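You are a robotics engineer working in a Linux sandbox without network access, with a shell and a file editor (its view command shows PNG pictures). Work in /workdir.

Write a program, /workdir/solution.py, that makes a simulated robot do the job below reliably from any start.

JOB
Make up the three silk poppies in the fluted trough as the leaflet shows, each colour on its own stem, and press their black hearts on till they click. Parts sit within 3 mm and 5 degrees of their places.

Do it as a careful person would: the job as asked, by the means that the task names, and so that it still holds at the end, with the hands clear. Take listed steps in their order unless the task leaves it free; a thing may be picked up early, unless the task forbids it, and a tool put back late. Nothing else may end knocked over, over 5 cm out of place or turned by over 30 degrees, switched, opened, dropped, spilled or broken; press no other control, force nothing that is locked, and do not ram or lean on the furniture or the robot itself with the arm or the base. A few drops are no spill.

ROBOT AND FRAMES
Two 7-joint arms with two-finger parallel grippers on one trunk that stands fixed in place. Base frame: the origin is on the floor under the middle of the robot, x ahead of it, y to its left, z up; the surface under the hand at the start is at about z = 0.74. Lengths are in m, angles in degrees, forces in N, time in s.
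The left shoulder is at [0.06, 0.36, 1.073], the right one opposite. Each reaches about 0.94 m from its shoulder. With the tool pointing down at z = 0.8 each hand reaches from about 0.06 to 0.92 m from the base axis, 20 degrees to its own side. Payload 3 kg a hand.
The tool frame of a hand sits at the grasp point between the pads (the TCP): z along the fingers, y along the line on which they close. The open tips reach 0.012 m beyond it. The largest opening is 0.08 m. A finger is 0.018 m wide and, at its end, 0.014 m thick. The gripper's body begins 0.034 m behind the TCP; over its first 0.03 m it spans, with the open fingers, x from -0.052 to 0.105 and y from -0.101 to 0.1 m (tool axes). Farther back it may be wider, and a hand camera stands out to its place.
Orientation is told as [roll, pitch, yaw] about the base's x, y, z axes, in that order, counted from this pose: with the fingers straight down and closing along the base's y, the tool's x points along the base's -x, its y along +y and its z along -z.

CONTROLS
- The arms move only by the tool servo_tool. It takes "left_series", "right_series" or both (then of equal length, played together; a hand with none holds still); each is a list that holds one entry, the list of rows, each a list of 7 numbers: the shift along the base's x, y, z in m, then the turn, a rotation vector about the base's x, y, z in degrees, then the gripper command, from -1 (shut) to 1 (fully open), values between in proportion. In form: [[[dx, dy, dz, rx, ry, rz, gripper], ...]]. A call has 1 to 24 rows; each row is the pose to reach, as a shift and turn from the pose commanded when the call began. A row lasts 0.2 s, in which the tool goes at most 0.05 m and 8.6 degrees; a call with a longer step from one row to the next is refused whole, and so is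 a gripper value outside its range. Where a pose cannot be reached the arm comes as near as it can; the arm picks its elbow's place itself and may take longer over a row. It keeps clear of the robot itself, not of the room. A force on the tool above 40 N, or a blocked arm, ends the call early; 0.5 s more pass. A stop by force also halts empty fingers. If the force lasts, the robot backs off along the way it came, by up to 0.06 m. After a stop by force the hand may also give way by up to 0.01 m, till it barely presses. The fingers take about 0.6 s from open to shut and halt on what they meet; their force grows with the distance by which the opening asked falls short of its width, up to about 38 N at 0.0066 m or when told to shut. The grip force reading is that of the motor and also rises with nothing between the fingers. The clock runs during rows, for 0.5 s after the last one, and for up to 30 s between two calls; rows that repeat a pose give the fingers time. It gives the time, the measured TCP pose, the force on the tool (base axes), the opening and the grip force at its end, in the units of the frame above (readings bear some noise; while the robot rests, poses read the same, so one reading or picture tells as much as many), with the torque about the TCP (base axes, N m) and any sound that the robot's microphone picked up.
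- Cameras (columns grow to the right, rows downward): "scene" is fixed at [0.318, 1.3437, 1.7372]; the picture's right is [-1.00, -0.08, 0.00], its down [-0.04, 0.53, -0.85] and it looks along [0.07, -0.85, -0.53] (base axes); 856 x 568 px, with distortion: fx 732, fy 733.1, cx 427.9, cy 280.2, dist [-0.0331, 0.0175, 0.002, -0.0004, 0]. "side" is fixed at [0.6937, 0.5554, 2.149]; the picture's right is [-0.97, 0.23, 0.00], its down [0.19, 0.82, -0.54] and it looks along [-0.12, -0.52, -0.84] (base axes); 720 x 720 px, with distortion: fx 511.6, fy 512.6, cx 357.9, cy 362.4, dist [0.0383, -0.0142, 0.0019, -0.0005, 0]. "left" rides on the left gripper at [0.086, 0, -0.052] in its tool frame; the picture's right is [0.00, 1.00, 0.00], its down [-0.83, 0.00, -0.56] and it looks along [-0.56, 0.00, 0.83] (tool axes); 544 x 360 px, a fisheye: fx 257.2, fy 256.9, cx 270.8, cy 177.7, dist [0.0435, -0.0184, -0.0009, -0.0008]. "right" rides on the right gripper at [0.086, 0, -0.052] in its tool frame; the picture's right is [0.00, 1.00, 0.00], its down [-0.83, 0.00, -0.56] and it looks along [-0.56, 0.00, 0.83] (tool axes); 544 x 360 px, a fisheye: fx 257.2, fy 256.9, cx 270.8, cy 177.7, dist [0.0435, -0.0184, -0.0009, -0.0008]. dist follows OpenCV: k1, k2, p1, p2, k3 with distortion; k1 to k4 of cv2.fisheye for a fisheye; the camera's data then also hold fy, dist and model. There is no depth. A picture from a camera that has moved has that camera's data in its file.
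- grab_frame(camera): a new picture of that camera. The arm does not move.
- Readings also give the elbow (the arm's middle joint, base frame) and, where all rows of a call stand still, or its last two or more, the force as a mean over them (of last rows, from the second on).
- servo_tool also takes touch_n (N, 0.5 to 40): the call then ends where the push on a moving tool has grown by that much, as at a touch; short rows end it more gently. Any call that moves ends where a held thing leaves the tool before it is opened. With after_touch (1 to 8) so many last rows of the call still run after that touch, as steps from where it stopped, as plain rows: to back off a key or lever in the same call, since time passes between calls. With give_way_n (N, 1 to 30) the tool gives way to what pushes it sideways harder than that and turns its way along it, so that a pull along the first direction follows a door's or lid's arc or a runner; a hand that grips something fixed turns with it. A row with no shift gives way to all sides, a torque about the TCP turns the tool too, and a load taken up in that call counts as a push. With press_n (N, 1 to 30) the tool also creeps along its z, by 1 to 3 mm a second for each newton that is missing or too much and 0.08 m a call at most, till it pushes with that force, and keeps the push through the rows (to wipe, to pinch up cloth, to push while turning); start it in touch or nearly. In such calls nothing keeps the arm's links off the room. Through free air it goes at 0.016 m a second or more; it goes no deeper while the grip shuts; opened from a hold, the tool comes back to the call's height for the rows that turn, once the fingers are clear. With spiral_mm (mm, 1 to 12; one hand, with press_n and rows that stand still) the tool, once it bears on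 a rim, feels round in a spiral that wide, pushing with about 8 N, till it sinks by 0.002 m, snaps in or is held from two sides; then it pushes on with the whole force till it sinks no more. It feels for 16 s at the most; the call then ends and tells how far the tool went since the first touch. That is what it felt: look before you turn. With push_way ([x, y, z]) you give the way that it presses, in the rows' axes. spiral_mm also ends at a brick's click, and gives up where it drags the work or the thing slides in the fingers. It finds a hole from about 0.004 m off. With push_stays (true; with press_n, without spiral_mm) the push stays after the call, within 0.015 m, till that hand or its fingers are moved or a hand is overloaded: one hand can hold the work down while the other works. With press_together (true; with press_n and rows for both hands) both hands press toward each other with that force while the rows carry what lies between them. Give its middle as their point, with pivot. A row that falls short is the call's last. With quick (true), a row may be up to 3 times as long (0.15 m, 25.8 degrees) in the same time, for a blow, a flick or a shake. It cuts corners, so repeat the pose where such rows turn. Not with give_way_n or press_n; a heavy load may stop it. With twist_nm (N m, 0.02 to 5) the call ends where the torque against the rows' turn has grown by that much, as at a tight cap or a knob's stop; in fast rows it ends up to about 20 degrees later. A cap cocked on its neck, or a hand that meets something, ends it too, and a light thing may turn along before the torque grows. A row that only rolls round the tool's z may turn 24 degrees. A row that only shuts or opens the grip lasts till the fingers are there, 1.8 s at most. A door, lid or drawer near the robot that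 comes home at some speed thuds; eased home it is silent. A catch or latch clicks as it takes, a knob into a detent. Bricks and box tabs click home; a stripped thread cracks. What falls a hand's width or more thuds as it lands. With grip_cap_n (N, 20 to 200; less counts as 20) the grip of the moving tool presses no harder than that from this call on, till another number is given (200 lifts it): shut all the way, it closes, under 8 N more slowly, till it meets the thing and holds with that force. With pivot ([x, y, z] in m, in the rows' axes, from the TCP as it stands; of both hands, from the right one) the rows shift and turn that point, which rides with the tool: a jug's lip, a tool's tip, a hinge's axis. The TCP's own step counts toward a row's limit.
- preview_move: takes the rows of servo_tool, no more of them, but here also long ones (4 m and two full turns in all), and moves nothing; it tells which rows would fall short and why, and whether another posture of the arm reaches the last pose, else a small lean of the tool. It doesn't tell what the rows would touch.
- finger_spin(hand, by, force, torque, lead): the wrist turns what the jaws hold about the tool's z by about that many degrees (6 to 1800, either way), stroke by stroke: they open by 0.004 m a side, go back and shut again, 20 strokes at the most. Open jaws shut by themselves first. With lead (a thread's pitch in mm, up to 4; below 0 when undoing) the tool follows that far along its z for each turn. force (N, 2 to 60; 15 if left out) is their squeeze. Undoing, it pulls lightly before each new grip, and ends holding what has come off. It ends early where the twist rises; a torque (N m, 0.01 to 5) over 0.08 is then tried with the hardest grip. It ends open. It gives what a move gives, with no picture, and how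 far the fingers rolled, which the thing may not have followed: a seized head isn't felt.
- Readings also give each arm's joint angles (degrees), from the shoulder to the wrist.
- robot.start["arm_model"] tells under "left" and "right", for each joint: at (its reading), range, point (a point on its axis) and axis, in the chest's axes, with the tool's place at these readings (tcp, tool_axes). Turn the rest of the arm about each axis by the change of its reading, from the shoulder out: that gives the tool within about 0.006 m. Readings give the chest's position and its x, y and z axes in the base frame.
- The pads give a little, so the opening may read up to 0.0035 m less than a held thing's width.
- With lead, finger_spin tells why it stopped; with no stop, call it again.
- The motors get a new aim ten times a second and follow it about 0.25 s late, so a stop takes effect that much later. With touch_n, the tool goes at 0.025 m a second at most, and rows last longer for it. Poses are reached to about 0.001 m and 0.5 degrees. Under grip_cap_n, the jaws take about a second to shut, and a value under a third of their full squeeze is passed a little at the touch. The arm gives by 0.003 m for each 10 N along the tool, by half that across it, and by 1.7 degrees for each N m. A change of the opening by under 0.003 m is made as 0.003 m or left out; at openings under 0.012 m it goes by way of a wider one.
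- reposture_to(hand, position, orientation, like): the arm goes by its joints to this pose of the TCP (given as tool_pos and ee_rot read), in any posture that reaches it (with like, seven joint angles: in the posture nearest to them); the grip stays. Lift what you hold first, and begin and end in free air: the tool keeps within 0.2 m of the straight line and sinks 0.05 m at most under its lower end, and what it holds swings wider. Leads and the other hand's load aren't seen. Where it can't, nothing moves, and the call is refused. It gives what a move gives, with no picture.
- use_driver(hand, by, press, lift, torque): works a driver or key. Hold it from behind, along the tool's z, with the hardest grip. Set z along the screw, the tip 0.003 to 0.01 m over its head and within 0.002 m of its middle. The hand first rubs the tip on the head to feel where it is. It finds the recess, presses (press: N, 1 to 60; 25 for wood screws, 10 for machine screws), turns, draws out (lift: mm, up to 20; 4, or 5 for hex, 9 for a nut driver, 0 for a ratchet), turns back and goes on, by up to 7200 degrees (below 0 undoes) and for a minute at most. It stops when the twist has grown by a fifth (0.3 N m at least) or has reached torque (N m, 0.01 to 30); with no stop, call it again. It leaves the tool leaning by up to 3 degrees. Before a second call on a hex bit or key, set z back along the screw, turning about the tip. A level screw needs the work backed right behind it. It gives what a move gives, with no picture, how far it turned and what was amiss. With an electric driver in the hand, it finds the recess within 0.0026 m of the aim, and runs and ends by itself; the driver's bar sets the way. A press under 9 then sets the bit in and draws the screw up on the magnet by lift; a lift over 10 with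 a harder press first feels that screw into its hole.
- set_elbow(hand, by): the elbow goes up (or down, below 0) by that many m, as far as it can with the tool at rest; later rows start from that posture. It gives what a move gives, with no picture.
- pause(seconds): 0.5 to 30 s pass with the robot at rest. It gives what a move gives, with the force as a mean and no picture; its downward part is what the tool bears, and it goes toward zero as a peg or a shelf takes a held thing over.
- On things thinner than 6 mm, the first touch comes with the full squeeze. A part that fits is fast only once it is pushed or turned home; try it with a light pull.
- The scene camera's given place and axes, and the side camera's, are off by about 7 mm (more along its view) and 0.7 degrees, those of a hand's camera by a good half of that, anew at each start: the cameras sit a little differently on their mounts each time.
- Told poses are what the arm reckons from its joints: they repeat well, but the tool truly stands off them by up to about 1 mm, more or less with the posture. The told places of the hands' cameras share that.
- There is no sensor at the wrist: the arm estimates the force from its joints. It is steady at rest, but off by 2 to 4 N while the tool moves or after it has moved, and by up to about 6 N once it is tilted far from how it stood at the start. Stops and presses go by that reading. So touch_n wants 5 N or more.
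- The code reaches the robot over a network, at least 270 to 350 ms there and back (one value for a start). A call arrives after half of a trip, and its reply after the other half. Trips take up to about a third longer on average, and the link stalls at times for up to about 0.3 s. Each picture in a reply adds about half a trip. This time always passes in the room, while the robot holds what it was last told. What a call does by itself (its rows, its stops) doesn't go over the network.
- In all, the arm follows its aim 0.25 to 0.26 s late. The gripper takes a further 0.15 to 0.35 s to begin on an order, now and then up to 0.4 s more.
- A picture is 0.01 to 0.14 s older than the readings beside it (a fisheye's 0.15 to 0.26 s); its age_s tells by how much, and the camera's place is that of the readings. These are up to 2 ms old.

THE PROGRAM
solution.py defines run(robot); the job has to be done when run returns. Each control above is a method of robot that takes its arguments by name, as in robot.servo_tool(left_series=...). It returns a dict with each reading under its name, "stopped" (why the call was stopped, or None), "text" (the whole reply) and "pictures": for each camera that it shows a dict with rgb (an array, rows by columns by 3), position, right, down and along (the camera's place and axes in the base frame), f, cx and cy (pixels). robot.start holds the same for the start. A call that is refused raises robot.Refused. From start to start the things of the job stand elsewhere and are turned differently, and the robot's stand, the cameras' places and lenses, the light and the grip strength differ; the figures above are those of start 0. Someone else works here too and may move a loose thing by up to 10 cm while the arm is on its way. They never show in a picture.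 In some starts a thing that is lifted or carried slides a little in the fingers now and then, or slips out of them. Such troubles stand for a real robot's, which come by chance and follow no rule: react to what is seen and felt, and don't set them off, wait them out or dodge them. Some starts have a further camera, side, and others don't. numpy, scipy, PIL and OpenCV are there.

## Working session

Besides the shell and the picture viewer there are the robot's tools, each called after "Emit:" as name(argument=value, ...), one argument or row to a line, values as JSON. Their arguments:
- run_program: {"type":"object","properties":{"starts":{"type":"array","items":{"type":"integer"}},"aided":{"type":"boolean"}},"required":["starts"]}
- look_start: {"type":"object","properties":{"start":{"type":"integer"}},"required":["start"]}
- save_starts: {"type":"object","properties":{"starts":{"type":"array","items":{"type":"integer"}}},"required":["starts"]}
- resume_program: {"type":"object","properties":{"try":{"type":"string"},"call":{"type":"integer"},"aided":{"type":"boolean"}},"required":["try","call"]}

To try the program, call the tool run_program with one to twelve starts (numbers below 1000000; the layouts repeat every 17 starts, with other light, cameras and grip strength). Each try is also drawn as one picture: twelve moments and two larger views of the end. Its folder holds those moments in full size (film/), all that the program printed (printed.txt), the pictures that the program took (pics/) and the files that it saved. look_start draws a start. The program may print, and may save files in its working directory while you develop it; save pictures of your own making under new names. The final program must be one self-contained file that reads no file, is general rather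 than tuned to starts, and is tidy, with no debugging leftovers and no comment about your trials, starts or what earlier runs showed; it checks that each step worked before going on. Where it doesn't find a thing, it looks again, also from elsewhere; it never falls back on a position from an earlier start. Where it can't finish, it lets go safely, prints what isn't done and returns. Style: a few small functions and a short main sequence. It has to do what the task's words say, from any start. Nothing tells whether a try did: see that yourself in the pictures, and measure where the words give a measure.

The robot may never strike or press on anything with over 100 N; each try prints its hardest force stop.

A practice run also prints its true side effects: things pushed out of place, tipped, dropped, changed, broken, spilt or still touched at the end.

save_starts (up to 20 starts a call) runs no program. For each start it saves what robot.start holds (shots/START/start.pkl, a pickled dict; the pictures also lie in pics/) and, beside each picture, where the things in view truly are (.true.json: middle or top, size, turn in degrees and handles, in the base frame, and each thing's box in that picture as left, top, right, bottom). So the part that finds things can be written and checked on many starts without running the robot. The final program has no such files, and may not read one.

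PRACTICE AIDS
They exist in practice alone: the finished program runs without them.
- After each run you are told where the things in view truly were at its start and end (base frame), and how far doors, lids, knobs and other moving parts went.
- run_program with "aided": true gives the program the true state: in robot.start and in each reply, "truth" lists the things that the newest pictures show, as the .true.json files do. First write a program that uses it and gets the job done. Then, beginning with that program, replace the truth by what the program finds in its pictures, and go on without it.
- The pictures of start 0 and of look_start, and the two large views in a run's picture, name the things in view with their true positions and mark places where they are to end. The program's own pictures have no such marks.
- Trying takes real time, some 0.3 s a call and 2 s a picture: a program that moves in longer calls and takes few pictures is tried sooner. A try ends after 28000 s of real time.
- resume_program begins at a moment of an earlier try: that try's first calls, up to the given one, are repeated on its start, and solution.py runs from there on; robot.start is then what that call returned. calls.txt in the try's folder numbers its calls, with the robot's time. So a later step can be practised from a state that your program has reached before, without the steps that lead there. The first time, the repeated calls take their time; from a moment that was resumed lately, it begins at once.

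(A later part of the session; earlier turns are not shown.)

Emit:
run_program(
  starts=[400,401,402,403,404,405,406,407,408,409,410,411],
)

```text
start 400: the program ran to its end; ended at 1979 s after 1115 calls; force stops 0; side effects: none; picture: runs/052_start400/film.png
truly, at the start (base frame, m): fluted trough middle [0.713, -0.034, 0.767], turned -102.0 degrees; short stem middle [0.86, 0.198, 0.812], turned -90.0 degrees; leaf pair middle [0.791, 0.153, 0.748], turned -77.0 degrees; flower calyx middle [0.603, 0.04, 0.744], turned -98.0 degrees; wide petal ring middle [0.785, -0.326, 0.748], turned -73.0 degrees; small petal cup middle [0.595, -0.417, 0.751], turned -95.0 degrees; long stem middle [0.86, 0.299, 0.842], turned -90.0 degrees; leaf pair middle [0.748, 0.253, 0.748], turned -49.0 degrees; flower calyx middle [0.744, 0.139, 0.744], turned -63.0 degrees; wide petal ring middle [0.855, -0.457, 0.748], turned -43.0 degrees; small petal cup middle [0.599, -0.208, 0.751], turned -39.0 degrees; medium stem middle [0.86, 0.247, 0.827], turned -90.0 degrees; leaf pair middle [0.671, 0.389, 0.748], turned 2.0 degrees; flower calyx middle [0.671, 0.213, 0.744], turned -27.0 degrees; wide petal ring middle [0.773, -0.217, 0.748], turned -15.0 degrees; small petal cup middle [0.589, -0.337, 0.751], turned -32.0 degrees
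truly, at the end (base frame, m): fluted trough middle [0.713, -0.034, 0.767], turned -102.0 degrees; short stem middle [0.731, 0.05, 0.826], turned -126.0 degrees; leaf pair middle [0.731, 0.05, 0.83], turned -76.0 degrees; flower calyx middle [0.713, -0.034, 0.931], turned -97.0 degrees; wide petal ring middle [0.73, 0.05, 0.884], turned -173.0 degrees; small petal cup middle [0.731, 0.05, 0.892], turned -139.0 degrees; long stem middle [0.713, -0.034, 0.856], turned -113.0 degrees; leaf pair middle [0.695, -0.117, 0.842], turned -78.0 degrees; flower calyx middle [0.73, 0.05, 0.871], turned -2.0 degrees; wide petal ring middle [0.713, -0.034, 0.944], turned 43.0 degrees; small petal cup middle [0.713, -0.034, 0.952], turned -65.0 degrees; medium stem middle [0.695, -0.117, 0.841], turned -175.0 degrees; leaf pair middle [0.713, -0.034, 0.854], turned -76.0 degrees; flower calyx middle [0.695, -0.117, 0.901], turned -85.0 degrees; wide petal ring middle [0.695, -0.117, 0.914], turned -104.0 degrees; small petal cup middle [0.695, -0.117, 0.922], turned 77.0 degrees
[553] the cup of the blue poppy: the blue cup does not go in
[765] the cup of the red poppy: the red cup does not go in
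calls 1115 sim 1979.0 real 2794 me lo sh le(0.4,0.6) le(-0.7,0) le ca T3 ca ca ri ri ri cuX cuX cuX _ cu(1.2,0) cu cuX cuX cuX _ cuX cu(1.2,0) he he he L2 CLICK L0 L0 CLICK L1 L1 CLICK L3 CLICK L1 L1 L1 L2

start 401: the program ran to its end; ended at 1902 s after 1082 calls; force stops 0; side effects: none; picture: runs/052_start401/film.png
truly, at the start (base frame, m): fluted trough middle [0.751, -0.034, 0.767], turned -101.0 degrees; short stem middle [0.86, 0.198, 0.812], turned -90.0 degrees; leaf pair middle [0.877, 0.026, 0.748], turned -68.0 degrees; flower calyx middle [0.692, 0.12, 0.744], turned -93.0 degrees; wide petal ring middle [0.797, -0.326, 0.748], turned -92.0 degrees; small petal cup middle [0.72, -0.436, 0.751], turned -38.0 degrees; long stem middle [0.86, 0.299, 0.842], turned -90.0 degrees; leaf pair middle [0.768, 0.218, 0.748], turned -19.0 degrees; flower calyx middle [0.607, 0.203, 0.744], turned -22.0 degrees; wide petal ring middle [0.823, -0.43, 0.748], turned -7.0 degrees; small petal cup middle [0.713, -0.262, 0.751], turned -54.0 degrees; medium stem middle [0.86, 0.247, 0.827], turned -90.0 degrees; leaf pair middle [0.829, 0.378, 0.748], turned -2.0 degrees; flower calyx middle [0.747, 0.264, 0.744], turned 14.0 degrees; wide petal ring middle [0.855, -0.224, 0.748], turned 7.0 degrees; small petal cup middle [0.594, -0.286, 0.751], turned 15.0 degrees
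truly, at the end (base frame, m): fluted trough middle [0.746, -0.037, 0.767], turned -100.0 degrees; short stem middle [0.762, 0.047, 0.826], turned -147.0 degrees; leaf pair middle [0.762, 0.048, 0.83], turned -76.0 degrees; flower calyx middle [0.762, 0.047, 0.871], turned -127.0 degrees; wide petal ring middle [0.762, 0.047, 0.884], turned 121.0 degrees; small petal cup middle [0.762, 0.047, 0.892], turned -133.0 degrees; long stem middle [0.746, -0.037, 0.856], turned -112.0 degrees; leaf pair middle [0.731, -0.12, 0.842], turned -77.0 degrees; flower calyx middle [0.731, -0.12, 0.901], turned -70.0 degrees; wide petal ring middle [0.745, -0.037, 0.944], turned 45.0 degrees; small petal cup middle [0.746, -0.037, 0.952], turned 152.0 degrees; medium stem middle [0.73, -0.12, 0.841], turned 179.0 degrees; leaf pair middle [0.746, -0.037, 0.854], turned -74.0 degrees; flower calyx middle [0.745, -0.037, 0.931], turned -18.0 degrees; wide petal ring middle [0.73, -0.12, 0.914], turned -26.0 degrees; small petal cup middle [0.73, -0.12, 0.922], turned 8.0 degrees
[180] the leaves of the red poppy: the trough was in the way and has been slid aside
[202] the leaves of the red poppy: the green leaves is not where it was
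calls 1082 sim 1901.5 real 2622 me lo sh le le(-0.7,0) SLIDE le(-0.7,0) ca T-2 ca ca ri ri riX ri(-1.2,0) cuX cuX cu(3,-1) E0 cu cu he(1.2,0) he T8 he SLIDE L6 CLICK L1 P14 L5 CLICK L0 P7 L5 CLICK L1 L6 CLICK L1 L0 CLICK L1 P-4 L1 L0 L1 L1

start 402: the program ran to its end; ended at 1452 s after 804 calls; force stops 0; side effects: none; picture: runs/052_start402/film.png
truly, at the start (base frame, m): fluted trough middle [0.725, -0.049, 0.767], turned -79.0 degrees; short stem middle [0.86, 0.198, 0.812], turned -90.0 degrees; leaf pair middle [0.757, 0.166, 0.748], turned -80.0 degrees; flower calyx middle [0.611, 0.113, 0.744], turned -100.0 degrees; wide petal ring middle [0.754, -0.317, 0.748], turned -89.0 degrees; small petal cup middle [0.584, -0.414, 0.751], turned -53.0 degrees; long stem middle [0.86, 0.299, 0.842], turned -90.0 degrees; leaf pair middle [0.772, 0.251, 0.748], turned -27.0 degrees; flower calyx middle [0.658, 0.138, 0.744], turned -55.0 degrees; wide petal ring middle [0.812, -0.432, 0.748], turned -48.0 degrees; small petal cup middle [0.596, -0.16, 0.751], turned -67.0 degrees; medium stem middle [0.86, 0.247, 0.827], turned -90.0 degrees; leaf pair middle [0.682, 0.392, 0.748], turned 34.0 degrees; flower calyx middle [0.639, 0.316, 0.744], turned 3.0 degrees; wide petal ring middle [0.801, -0.235, 0.748], turned -21.0 degrees; small petal cup middle [0.712, -0.245, 0.751], turned 15.0 degrees
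truly, at the end (base frame, m): fluted trough middle [0.725, -0.049, 0.767], turned -79.0 degrees; short stem middle [0.709, 0.035, 0.826], turned -106.0 degrees; leaf pair middle [0.709, 0.034, 0.83], turned -54.0 degrees; flower calyx middle [0.725, -0.05, 0.931], turned -126.0 degrees; wide petal ring middle [0.709, 0.035, 0.884], turned 137.0 degrees; small petal cup middle [0.709, 0.035, 0.892], turned -115.0 degrees; long stem middle [0.725, -0.049, 0.856], turned -116.0 degrees; leaf pair middle [0.725, -0.049, 0.854], turned -56.0 degrees; flower calyx middle [0.709, 0.035, 0.871], turned -30.0 degrees; wide petal ring middle [0.725, -0.049, 0.944], turned 66.0 degrees; small petal cup middle [0.725, -0.049, 0.952], turned -42.0 degrees; medium stem middle [0.741, -0.132, 0.841], turned 173.0 degrees; leaf pair middle [0.741, -0.132, 0.842], turned -53.0 degrees; flower calyx middle [0.741, -0.132, 0.901], turned -50.0 degrees; wide petal ring middle [0.741, -0.132, 0.914], turned -81.0 degrees; small petal cup middle [0.741, -0.132, 0.922], turned 29.0 degrees
calls 804 sim 1452.1 real 2050 me lo sh le le(0.7,0) le(0.7,0) T2 ca ca ca ri(-1.2,0) riX ri ri(1.2,0) cu T-4 cu cu he he he(-1.2,0) L2 CLICK L1 L1 CLICK L1 L1 CLICK L0 L1 L1 L1

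start 403: the program ran to its end; ended at 1563 s after 846 calls; force stops 0; side effects: none; picture: runs/052_start403/film.png
truly, at the start (base frame, m): fluted trough middle [0.759, -0.05, 0.767], turned -114.0 degrees; short stem middle [0.86, 0.198, 0.812], turned -90.0 degrees; leaf pair middle [0.815, 0.145, 0.748], turned -63.0 degrees; flower calyx middle [0.626, 0.092, 0.744], turned -37.0 degrees; wide petal ring middle [0.785, -0.328, 0.748], turned -75.0 degrees; small petal cup middle [0.606, -0.428, 0.751], turned -41.0 degrees; long stem middle [0.86, 0.299, 0.842], turned -90.0 degrees; leaf pair middle [0.747, 0.178, 0.748], turned -54.0 degrees; flower calyx middle [0.676, 0.233, 0.744], turned -50.0 degrees; wide petal ring middle [0.78, -0.43, 0.748], turned -12.0 degrees; small petal cup middle [0.61, -0.242, 0.751], turned -12.0 degrees; medium stem middle [0.86, 0.247, 0.827], turned -90.0 degrees; leaf pair middle [0.662, 0.385, 0.748], turned 33.0 degrees; flower calyx middle [0.619, 0.32, 0.744], turned 7.0 degrees; wide petal ring middle [0.76, -0.232, 0.748], turned -6.0 degrees; small petal cup middle [0.696, -0.317, 0.751], turned -22.0 degrees
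truly, at the end (base frame, m): fluted trough middle [0.759, -0.05, 0.767], turned -114.0 degrees; short stem middle [0.794, 0.028, 0.826], turned -138.0 degrees; leaf pair middle [0.795, 0.027, 0.83], turned -88.0 degrees; flower calyx middle [0.724, -0.127, 0.901], turned -67.0 degrees; wide petal ring middle [0.794, 0.027, 0.884], turned 174.0 degrees; small petal cup middle [0.794, 0.027, 0.892], turned -78.0 degrees; long stem middle [0.759, -0.05, 0.856], turned -120.0 degrees; leaf pair middle [0.759, -0.05, 0.854], turned -90.0 degrees; flower calyx middle [0.759, -0.05, 0.931], turned -77.0 degrees; wide petal ring middle [0.759, -0.05, 0.944], turned 29.0 degrees; small petal cup middle [0.759, -0.05, 0.952], turned -6.0 degrees; medium stem middle [0.723, -0.127, 0.841], turned 171.0 degrees; leaf pair middle [0.723, -0.127, 0.842], turned -92.0 degrees; flower calyx middle [0.794, 0.027, 0.871], turned -7.0 degrees; wide petal ring middle [0.724, -0.127, 0.914], turned -43.0 degrees; small petal cup middle [0.724, -0.127, 0.922], turned -7.0 degrees
calls 846 sim 1562.9 real 2156 me lo sh le(0.4,0.6) le(-0.7,0) _ le(-0.7,0) ca T-2 ca ca ri ri _ ri cu cu _ cu he heX he he L2 CLICK L0 L0 CLICK L1 L1 CLICK L0 L1 L1 L1

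start 404: the program ran to its end; ended at 2210 s after 1212 calls; force stops 0; side effects: none; picture: runs/052_start404/film.png
truly, at the start (base frame, m): fluted trough middle [0.757, -0.04, 0.767], turned -94.0 degrees; short stem middle [0.86, 0.198, 0.812], turned -90.0 degrees; leaf pair middle [0.843, 0.087, 0.748], turned -93.0 degrees; flower calyx middle [0.648, 0.153, 0.744], turned -62.0 degrees; wide petal ring middle [0.798, -0.306, 0.748], turned -85.0 degrees; small petal cup middle [0.714, -0.462, 0.751], turned -108.0 degrees; long stem middle [0.86, 0.299, 0.842], turned -90.0 degrees; leaf pair middle [0.796, 0.186, 0.748], turned -34.0 degrees; flower calyx middle [0.614, 0.223, 0.744], turned -43.0 degrees; wide petal ring middle [0.897, -0.447, 0.748], turned -58.0 degrees; small petal cup middle [0.652, -0.214, 0.751], turned -21.0 degrees; medium stem middle [0.86, 0.247, 0.827], turned -90.0 degrees; leaf pair middle [0.838, 0.369, 0.748], turned 4.0 degrees; flower calyx middle [0.678, 0.258, 0.744], turned -31.0 degrees; wide petal ring middle [0.802, -0.227, 0.748], turned -7.0 degrees; small petal cup middle [0.761, -0.377, 0.751], turned 18.0 degrees
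truly, at the end (base frame, m): fluted trough middle [0.752, -0.042, 0.767], turned -96.0 degrees; short stem middle [0.76, 0.043, 0.826], turned -119.0 degrees; leaf pair middle [0.76, 0.043, 0.83], turned 110.0 degrees; flower calyx middle [0.744, -0.126, 0.901], turned -15.0 degrees; wide petal ring middle [0.76, 0.042, 0.884], turned 121.0 degrees; small petal cup middle [0.76, 0.042, 0.892], turned -132.0 degrees; long stem middle [0.752, -0.042, 0.856], turned -107.0 degrees; leaf pair middle [0.743, -0.126, 0.842], turned -69.0 degrees; flower calyx middle [0.76, 0.042, 0.871], turned -130.0 degrees; wide petal ring middle [0.752, -0.042, 0.944], turned -22.0 degrees; small petal cup middle [0.751, -0.042, 0.952], turned 12.0 degrees; medium stem middle [0.744, -0.126, 0.841], turned 161.0 degrees; leaf pair middle [0.751, -0.042, 0.854], turned 108.0 degrees; flower calyx middle [0.752, -0.042, 0.931], turned -65.0 degrees; wide petal ring middle [0.744, -0.126, 0.914], turned -95.0 degrees; small petal cup middle [0.744, -0.126, 0.922], turned 85.0 degrees
[339] the leaves of the red poppy: the trough was in the way and has been slid aside
[609] the ring of the blue poppy: the trough was in the way and has been slid aside
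[885] the heart of the cream poppy: the black heart is not where it was
calls 1212 sim 2209.7 real 2869 me lo sh leX le(-0.7,1.3) _ le(-0.4,0.6) SLIDE leX le(1.1,0.6) T-4 ca ca T-2 ca(-1.2,0) SLIDE ri ri ri cu E0 cu cu he T-4 he(1.2,0) he SLIDE L1 CLICK L2 L8 CLICK L1 L1 CLICK L2 L2 L1 L4 CLICK L5 CLICK L3 CLICK L1

start 405: the program ran to its end; ended at 1581 s after 873 calls; force stops 0; side effects: none; picture: runs/052_start405/film.png
truly, at the start (base frame, m): fluted trough middle [0.727, -0.051, 0.767], turned -102.0 degrees; short stem middle [0.86, 0.198, 0.812], turned -90.0 degrees; leaf pair middle [0.862, 0.083, 0.748], turned -40.0 degrees; flower calyx middle [0.604, 0.075, 0.744], turned -36.0 degrees; wide petal ring middle [0.767, -0.321, 0.748], turned -65.0 degrees; small petal cup middle [0.572, -0.418, 0.751], turned -70.0 degrees; long stem middle [0.86, 0.299, 0.842], turned -90.0 degrees; leaf pair middle [0.744, 0.205, 0.748], turned -48.0 degrees; flower calyx middle [0.787, 0.108, 0.744], turned -30.0 degrees; wide petal ring middle [0.749, -0.447, 0.748], turned 0.0 degrees; small petal cup middle [0.604, -0.194, 0.751], turned -16.0 degrees; medium stem middle [0.86, 0.247, 0.827], turned -90.0 degrees; leaf pair middle [0.779, 0.283, 0.748], turned 3.0 degrees; flower calyx middle [0.682, 0.304, 0.744], turned -5.0 degrees; wide petal ring middle [0.856, -0.151, 0.748], turned -7.0 degrees; small petal cup middle [0.78, -0.218, 0.751], turned -2.0 degrees
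truly, at the end (base frame, m): fluted trough middle [0.727, -0.051, 0.767], turned -100.0 degrees; short stem middle [0.741, 0.033, 0.826], turned -125.0 degrees; leaf pair middle [0.742, 0.033, 0.83], turned -77.0 degrees; flower calyx middle [0.711, -0.134, 0.901], turned -11.0 degrees; wide petal ring middle [0.741, 0.033, 0.884], turned 115.0 degrees; small petal cup middle [0.742, 0.033, 0.892], turned -136.0 degrees; long stem middle [0.727, -0.051, 0.856], turned -111.0 degrees; leaf pair middle [0.727, -0.05, 0.854], turned -75.0 degrees; flower calyx middle [0.741, 0.033, 0.871], turned -105.0 degrees; wide petal ring middle [0.727, -0.051, 0.944], turned 44.0 degrees; small petal cup middle [0.727, -0.051, 0.952], turned -65.0 degrees; medium stem middle [0.711, -0.134, 0.841], turned -173.0 degrees; leaf pair middle [0.711, -0.134, 0.842], turned -75.0 degrees; flower calyx middle [0.727, -0.051, 0.931], turned -36.0 degrees; wide petal ring middle [0.711, -0.134, 0.914], turned -28.0 degrees; small petal cup middle [0.711, -0.134, 0.922], turned -63.0 degrees
[171] the leaves of the red poppy: the green leaves is not where it was
[195] the leaves of the red poppy: the trough was in the way and has been slid aside
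[367] the ring of the blue poppy: the trough was in the way and has been slid aside
calls 873 sim 1580.7 real 2232 me lo sh le le SLIDE le ca T-6 ca(-1.2,0) ca SLIDE ri(1.2,0) ri ri cu cu cu he he(-1.2,0) he(-1.2,0) SLIDE L3 CLICK L4 CLICK L0 L1 CLICK L1 L0 CLICK L1 L0 L0 L1

start 406: the program ran to its end; ended at 1311 s after 736 calls; force stops 0; side effects: none; picture: runs/052_start406/film.png
truly, at the start (base frame, m): fluted trough middle [0.736, -0.034, 0.767], turned -77.0 degrees; short stem middle [0.86, 0.198, 0.812], turned -90.0 degrees; leaf pair middle [0.755, 0.148, 0.748], turned -63.0 degrees; flower calyx middle [0.592, 0.079, 0.744], turned -50.0 degrees; wide petal ring middle [0.81, -0.314, 0.748], turned -86.0 degrees; small petal cup middle [0.782, -0.45, 0.751], turned -76.0 degrees; long stem middle [0.86, 0.299, 0.842], turned -90.0 degrees; leaf pair middle [0.771, 0.249, 0.748], turned -24.0 degrees; flower calyx middle [0.668, 0.141, 0.744], turned -8.0 degrees; wide petal ring middle [0.875, -0.449, 0.748], turned -51.0 degrees; small petal cup middle [0.601, -0.228, 0.751], turned -35.0 degrees; medium stem middle [0.86, 0.247, 0.827], turned -90.0 degrees; leaf pair middle [0.76, 0.315, 0.748], turned -26.0 degrees; flower calyx middle [0.635, 0.3, 0.744], turned 4.0 degrees; wide petal ring middle [0.791, -0.234, 0.748], turned 14.0 degrees; small petal cup middle [0.682, -0.326, 0.751], turned 1.0 degrees
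truly, at the end (base frame, m): fluted trough middle [0.736, -0.034, 0.767], turned -77.0 degrees; short stem middle [0.716, 0.048, 0.826], turned -102.0 degrees; leaf pair middle [0.715, 0.048, 0.83], turned -51.0 degrees; flower calyx middle [0.755, -0.117, 0.901], turned -43.0 degrees; wide petal ring middle [0.716, 0.048, 0.884], turned -77.0 degrees; small petal cup middle [0.716, 0.048, 0.892], turned -112.0 degrees; long stem middle [0.736, -0.035, 0.856], turned -117.0 degrees; leaf pair middle [0.736, -0.035, 0.854], turned -52.0 degrees; flower calyx middle [0.716, 0.048, 0.871], turned -22.0 degrees; wide petal ring middle [0.736, -0.035, 0.944], turned 67.0 degrees; small petal cup middle [0.736, -0.035, 0.952], turned -41.0 degrees; medium stem middle [0.755, -0.117, 0.841], turned -164.0 degrees; leaf pair middle [0.754, -0.117, 0.842], turned -52.0 degrees; flower calyx middle [0.736, -0.035, 0.931], turned -4.0 degrees; wide petal ring middle [0.754, -0.117, 0.914], turned -5.0 degrees; small petal cup middle [0.754, -0.117, 0.922], turned 103.0 degrees
calls 736 sim 1310.4 real 1954 me lo sh le le le ca ca ca ri ri ri cu cu cu he(1.2,0) he he L1 CLICK L1 L1 CLICK L2 L0 CLICK L1 L2 L1 L1

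start 407: the program ran to its end; ended at 1818 s after 987 calls; force stops 0; side effects: none; picture: runs/052_start407/film.png
truly, at the start (base frame, m): fluted trough middle [0.743, -0.048, 0.767], turned -86.0 degrees; short stem middle [0.86, 0.198, 0.812], turned -90.0 degrees; leaf pair middle [0.651, 0.064, 0.748], turned -74.0 degrees; flower calyx middle [0.675, 0.19, 0.744], turned -40.0 degrees; wide petal ring middle [0.88, -0.234, 0.748], turned -57.0 degrees; small petal cup middle [0.706, -0.401, 0.751], turned -66.0 degrees; long stem middle [0.86, 0.299, 0.842], turned -90.0 degrees; leaf pair middle [0.631, 0.253, 0.748], turned -57.0 degrees; flower calyx middle [0.795, 0.206, 0.744], turned -54.0 degrees; wide petal ring middle [0.788, -0.349, 0.748], turned -32.0 degrees; small petal cup middle [0.653, -0.21, 0.751], turned -12.0 degrees; medium stem middle [0.86, 0.247, 0.827], turned -90.0 degrees; leaf pair middle [0.776, 0.371, 0.748], turned -7.0 degrees; flower calyx middle [0.719, 0.178, 0.744], turned -27.0 degrees; wide petal ring middle [0.846, -0.146, 0.748], turned -12.0 degrees; small petal cup middle [0.75, -0.269, 0.751], turned 5.0 degrees
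truly, at the end (base frame, m): fluted trough middle [0.744, -0.048, 0.767], turned -86.0 degrees; short stem middle [0.738, 0.038, 0.826], turned -106.0 degrees; leaf pair middle [0.738, 0.038, 0.83], turned -62.0 degrees; flower calyx middle [0.738, 0.037, 0.871], turned 40.0 degrees; wide petal ring middle [0.738, 0.037, 0.884], turned -87.0 degrees; small petal cup middle [0.738, 0.037, 0.892], turned -121.0 degrees; long stem middle [0.744, -0.048, 0.856], turned -120.0 degrees; leaf pair middle [0.744, -0.047, 0.854], turned -60.0 degrees; flower calyx middle [0.744, -0.048, 0.931], turned -105.0 degrees; wide petal ring middle [0.744, -0.048, 0.944], turned -15.0 degrees; small petal cup middle [0.744, -0.048, 0.952], turned 22.0 degrees; medium stem middle [0.749, -0.133, 0.841], turned -160.0 degrees; leaf pair middle [0.748, -0.132, 0.842], turned -62.0 degrees; flower calyx middle [0.749, -0.132, 0.901], turned -49.0 degrees; wide petal ring middle [0.749, -0.132, 0.914], turned -14.0 degrees; small petal cup middle [0.749, -0.132, 0.922], turned 94.0 degrees
[415] the ring of the blue poppy: the trough was in the way and has been slid aside
calls 987 sim 1817.8 real 2487 me lo sh le(-1.5,0) leX le le(-0.7,0) T2 ca T2 ca T5 ca SLIDE ri ri _ ri cu T12 cu _ cu he he(-1.2,0) he SLIDE L1 CLICK L0 L1 CLICK L1 P4 L5 CLICK L2 L0 CLICK L2 P-3 L1 L1 L1 L0

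start 408: the program ran to its end; ended at 1772 s after 941 calls; force stops 0; side effects: none; picture: runs/052_start408/film.png
truly, at the start (base frame, m): fluted trough middle [0.754, -0.054, 0.767], turned -71.0 degrees; short stem middle [0.86, 0.198, 0.812], turned -90.0 degrees; leaf pair middle [0.802, 0.16, 0.748], turned -65.0 degrees; flower calyx middle [0.645, 0.033, 0.744], turned -36.0 degrees; wide petal ring middle [0.875, -0.28, 0.748], turned -72.0 degrees; small petal cup middle [0.784, -0.439, 0.751], turned -49.0 degrees; long stem middle [0.86, 0.299, 0.842], turned -90.0 degrees; leaf pair middle [0.784, 0.252, 0.748], turned -49.0 degrees; flower calyx middle [0.642, 0.237, 0.744], turned -45.0 degrees; wide petal ring middle [0.774, -0.328, 0.748], turned -58.0 degrees; small petal cup middle [0.626, -0.242, 0.751], turned -56.0 degrees; medium stem middle [0.86, 0.247, 0.827], turned -90.0 degrees; leaf pair middle [0.851, 0.37, 0.748], turned 28.0 degrees; flower calyx middle [0.686, 0.237, 0.744], turned -30.0 degrees; wide petal ring middle [0.882, -0.156, 0.748], turned -39.0 degrees; small petal cup middle [0.582, -0.315, 0.751], turned -9.0 degrees
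truly, at the end (base frame, m): fluted trough middle [0.757, -0.053, 0.767], turned -71.0 degrees; short stem middle [0.728, 0.027, 0.826], turned -105.0 degrees; leaf pair middle [0.756, -0.053, 0.854], turned -45.0 degrees; flower calyx middle [0.784, -0.133, 0.901], turned -16.0 degrees; wide petal ring middle [0.728, 0.027, 0.884], turned -143.0 degrees; small petal cup middle [0.728, 0.027, 0.892], turned -107.0 degrees; long stem middle [0.757, -0.053, 0.856], turned -104.0 degrees; leaf pair middle [0.784, -0.133, 0.842], turned -46.0 degrees; flower calyx middle [0.757, -0.053, 0.931], turned -70.0 degrees; wide petal ring middle [0.757, -0.053, 0.944], turned -70.0 degrees; small petal cup middle [0.757, -0.053, 0.952], turned -36.0 degrees; medium stem middle [0.785, -0.133, 0.841], turned 175.0 degrees; leaf pair middle [0.728, 0.028, 0.83], turned -46.0 degrees; flower calyx middle [0.728, 0.027, 0.871], turned -36.0 degrees; wide petal ring middle [0.784, -0.134, 0.914], turned -71.0 degrees; small petal cup middle [0.785, -0.133, 0.922], turned 37.0 degrees
[114] the leaves of the blue poppy: the green leaves is not where it was
[403] the ring of the blue poppy: the trough was in the way and has been slid aside
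calls 941 sim 1772.0 real 2441 me lo sh _ leX le(0.7,0) le le ca T8 ca ca SLIDE _ ri ri ri cu cu cu heX he he he SLIDE L2 CLICK L0 L6 CLICK L1 L1 CLICK L1 L1 L1 L3 CLICK L0

start 409: the program ran to its end; ended at 2091 s after 1266 calls; force stops 0; side effects: none; picture: runs/052_start409/film.png
truly, at the start (base frame, m): fluted trough middle [0.799, -0.043, 0.767], turned -76.0 degrees; short stem middle [0.86, 0.198, 0.812], turned -90.0 degrees; leaf pair middle [0.776, 0.145, 0.748], turned -75.0 degrees; flower calyx middle [0.719, 0.172, 0.744], turned -102.0 degrees; wide petal ring middle [0.874, -0.225, 0.748], turned -92.0 degrees; small petal cup middle [0.607, -0.33, 0.751], turned -54.0 degrees; long stem middle [0.86, 0.299, 0.842], turned -90.0 degrees; leaf pair middle [0.8, 0.265, 0.748], turned -13.0 degrees; flower calyx middle [0.647, 0.251, 0.744], turned -2.0 degrees; wide petal ring middle [0.781, -0.43, 0.748], turned -58.0 degrees; small petal cup middle [0.673, -0.206, 0.751], turned -12.0 degrees; medium stem middle [0.86, 0.247, 0.827], turned -90.0 degrees; leaf pair middle [0.768, 0.363, 0.748], turned -12.0 degrees; flower calyx middle [0.689, 0.315, 0.744], turned 4.0 degrees; wide petal ring middle [0.797, -0.245, 0.748], turned 6.0 degrees; small petal cup middle [0.678, -0.371, 0.751], turned -5.0 degrees
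truly, at the end (base frame, m): fluted trough middle [0.799, -0.043, 0.767], turned -76.0 degrees; short stem middle [0.779, 0.04, 0.826], turned -108.0 degrees; leaf pair middle [0.779, 0.04, 0.83], turned -50.0 degrees; flower calyx middle [0.82, -0.125, 0.901], turned -104.0 degrees; wide petal ring middle [0.779, 0.04, 0.884], turned -149.0 degrees; small petal cup middle [0.779, 0.04, 0.892], turned -111.0 degrees; long stem middle [0.799, -0.043, 0.856], turned -106.0 degrees; leaf pair middle [0.819, -0.126, 0.842], turned -51.0 degrees; flower calyx middle [0.799, -0.043, 0.931], turned -21.0 degrees; wide petal ring middle [0.799, -0.043, 0.944], turned -76.0 degrees; small petal cup middle [0.799, -0.043, 0.952], turned -41.0 degrees; medium stem middle [0.819, -0.125, 0.841], turned -157.0 degrees; leaf pair middle [0.799, -0.043, 0.854], turned -50.0 degrees; flower calyx middle [0.779, 0.04, 0.871], turned -63.0 degrees; wide petal ring middle [0.819, -0.125, 0.914], turned -75.0 degrees; small petal cup middle [0.82, -0.125, 0.922], turned 104.0 degrees
[139] the leaves of the blue poppy: the green leaves is not where it was
[165] the leaves of the blue poppy: the left arm stopped: stopped in row 3 (left hand): the held thing left the tool; the commanded pose is now the measured
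[482] the leaves of the cream poppy: the green leaves does not go in
calls 1266 sim 2090.9 real 2633 me me lo sh E0 _ leX le(-1.5,0) E0 _ leX leX _ le(-0.4,-0.6) E0 le(-0.7,0) T17 _ ca T4 T-3 ca T-5 ca(-1.2,0) ri ri _ ri(1.2,0) cuX cu(2.4,0) cu cu he he he(-1.2,0) L2 CLICK L1 L1 CLICK L2 L5 CLICK L1 P-18 L2 L0 L1 L0

start 410: the program ran to its end; ended at 1732 s after 1002 calls; force stops 0; side effects: none; picture: runs/052_start410/film.png
truly, at the start (base frame, m): fluted trough middle [0.777, -0.034, 0.767], turned -91.0 degrees; short stem middle [0.86, 0.198, 0.812], turned -90.0 degrees; leaf pair middle [0.8, 0.159, 0.748], turned -62.0 degrees; flower calyx middle [0.709, 0.18, 0.744], turned -92.0 degrees; wide petal ring middle [0.84, -0.313, 0.748], turned -72.0 degrees; small petal cup middle [0.672, -0.437, 0.751], turned -42.0 degrees; long stem middle [0.86, 0.299, 0.842], turned -90.0 degrees; leaf pair middle [0.745, 0.275, 0.748], turned -5.0 degrees; flower calyx middle [0.589, 0.167, 0.744], turned -13.0 degrees; wide petal ring middle [0.785, -0.446, 0.748], turned -54.0 degrees; small petal cup middle [0.622, -0.138, 0.751], turned -49.0 degrees; medium stem middle [0.86, 0.247, 0.827], turned -90.0 degrees; leaf pair middle [0.873, 0.38, 0.748], turned -3.0 degrees; flower calyx middle [0.811, 0.26, 0.744], turned -11.0 degrees; wide petal ring middle [0.77, -0.206, 0.748], turned -11.0 degrees; small petal cup middle [0.666, -0.284, 0.751], turned 6.0 degrees
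truly, at the end (base frame, m): fluted trough middle [0.777, -0.034, 0.767], turned -91.0 degrees; short stem middle [0.778, 0.051, 0.826], turned -112.0 degrees; leaf pair middle [0.778, 0.051, 0.83], turned -65.0 degrees; flower calyx middle [0.777, -0.034, 0.931], turned -115.0 degrees; wide petal ring middle [0.779, 0.051, 0.884], turned -91.0 degrees; small petal cup middle [0.779, 0.051, 0.892], turned -54.0 degrees; long stem middle [0.777, -0.034, 0.856], turned -98.0 degrees; leaf pair middle [0.775, -0.119, 0.842], turned -67.0 degrees; flower calyx middle [0.775, -0.119, 0.901], turned -53.0 degrees; wide petal ring middle [0.777, -0.035, 0.944], turned -19.0 degrees; small petal cup middle [0.776, -0.035, 0.952], turned -55.0 degrees; medium stem middle [0.775, -0.119, 0.841], turned -166.0 degrees; leaf pair middle [0.777, -0.034, 0.854], turned -65.0 degrees; flower calyx middle [0.779, 0.051, 0.871], turned -59.0 degrees; wide petal ring middle [0.775, -0.119, 0.914], turned -19.0 degrees; small petal cup middle [0.775, -0.119, 0.922], turned 89.0 degrees
[299] the leaves of the cream poppy: the green leaves does not go in
calls 1002 sim 1731.7 real 2358 me lo sh le leX leX _ le(-0.7,0) le(-0.7,0) ca T9 ca T6 ca ri ri ri cu cuX cu(2.4,0) _ cu he he he L1 CLICK L1 L1 CLICK L1 L1 CLICK L1 L0 L1 L0

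start 411: the program ran to its end; ended at 1520 s after 821 calls; force stops 0; side effects: none; picture: runs/052_start411/film.png
truly, at the start (base frame, m): fluted trough middle [0.731, -0.046, 0.767], turned -102.0 degrees; short stem middle [0.86, 0.198, 0.812], turned -90.0 degrees; leaf pair middle [0.76, 0.159, 0.748], turned -63.0 degrees; flower calyx middle [0.673, 0.182, 0.744], turned -81.0 degrees; wide petal ring middle [0.822, -0.33, 0.748], turned -73.0 degrees; small petal cup middle [0.611, -0.379, 0.751], turned -54.0 degrees; long stem middle [0.86, 0.299, 0.842], turned -90.0 degrees; leaf pair middle [0.754, 0.245, 0.748], turned -14.0 degrees; flower calyx middle [0.628, 0.179, 0.744], turned 0.0 degrees; wide petal ring middle [0.84, -0.448, 0.748], turned -62.0 degrees; small petal cup middle [0.608, -0.112, 0.751], turned -4.0 degrees; medium stem middle [0.86, 0.247, 0.827], turned -90.0 degrees; leaf pair middle [0.657, 0.348, 0.748], turned 5.0 degrees; flower calyx middle [0.773, 0.302, 0.744], turned -15.0 degrees; wide petal ring middle [0.78, -0.239, 0.748], turned -34.0 degrees; small petal cup middle [0.659, -0.304, 0.751], turned 34.0 degrees
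truly, at the end (base frame, m): fluted trough middle [0.731, -0.046, 0.767], turned -102.0 degrees; short stem middle [0.748, 0.037, 0.826], turned -122.0 degrees; leaf pair middle [0.748, 0.037, 0.83], turned -76.0 degrees; flower calyx middle [0.748, 0.037, 0.871], turned -71.0 degrees; wide petal ring middle [0.748, 0.037, 0.884], turned -174.0 degrees; small petal cup middle [0.747, 0.037, 0.892], turned -138.0 degrees; long stem middle [0.731, -0.046, 0.856], turned -116.0 degrees; leaf pair middle [0.732, -0.046, 0.854], turned -77.0 degrees; flower calyx middle [0.731, -0.047, 0.931], turned -38.0 degrees; wide petal ring middle [0.732, -0.046, 0.944], turned -30.0 degrees; small petal cup middle [0.731, -0.046, 0.952], turned 6.0 degrees; medium stem middle [0.714, -0.129, 0.841], turned -170.0 degrees; leaf pair middle [0.714, -0.13, 0.842], turned -76.0 degrees; flower calyx middle [0.714, -0.129, 0.901], turned -81.0 degrees; wide petal ring middle [0.714, -0.129, 0.914], turned -30.0 degrees; small petal cup middle [0.714, -0.129, 0.922], turned 80.0 degrees
[504] the cup of the red poppy: the red cup is not where it was
calls 821 sim 1519.8 real 2134 me lo sh le(-0.4,0.6) le(0.4,-0.6) le(-0.7,0) ca ca(1.2,0) ca ri ri ri(-1.2,0) cu cu _ cu he he he L2 CLICK L1 L1 CLICK L1 L0 CLICK L2 L1 L0 L1
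```

```bash
cd /workdir && ls && cat mk.sh && wc -l src/* clean.py solution.py && ls -d runs/* 2>/dev/null | tail -5; ls -dt */ | head -20
```

```text
__pycache__
ba.py
bak
base.py
cat.py
clean.py
dbg.py
dev.py
e1.py
e2.py
e3.py
e4.py
e5.py
ev.py
foamcases.pkl
geo.py
ik.py
lay.py
leaflets.pkl
lg.sh
lib0.py
load.py
mk.sh
mkres.py
mont.py
mounts.pkl
o1.txt
o2.txt
petal.pkl
petal2.pkl
pics
runs
shapefit.py
shots
shw.py
sil.py
simplan.py
solution.py
src
st.py
start0
sub.py
sv.py
t.py
t1.py
t10.py
t11.py
t12.py
t13.py
t14.py
t15.py
t16.py
t17.py
t18.py
t19.py
t2.py
t20.py
t21.py
t22.py
t23.py
t24.py
t25.py
t26.py
t27.py
t28.py
t29.py
t3.py
t30.py
t31.py
t32.py
t33.py
t34.py
t35.py
t36.py
t37.py
t38.py
t39.py
t4.py
t5.py
t6.py
t7.py
t8.py
t9.py
t_exp.py
tr.py
v
vf.py
x1.py
x2.py
x3.py
x4.py
x5.py
x6.py
x7.py
x8.py
xr.py
#!/bin/sh
cd /workdir; cat src/[a-y]_*.py > clean.py
if [ "$1" = final ]; then cp clean.py solution.py; else cat clean.py dev.py $1 > solution.py; fi
python3 -m py_compile solution.py && wc -l clean.py
    83 src/a_geometry.py
   135 src/b_shapes.py
   156 src/c_camera.py
   125 src/d_survey.py
   146 src/e_arm.py
   240 src/f_bench.py
   225 src/g_plan.py
   394 src/h_work.py
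   135 src/j_job.py
  1639 clean.py
  1741 solution.py
  5019 total
runs/052_start407
runs/052_start408
runs/052_start409
runs/052_start410
runs/052_start411
runs/
bak/
__pycache__/
v/
src/
shots/
pics/
start0/
```

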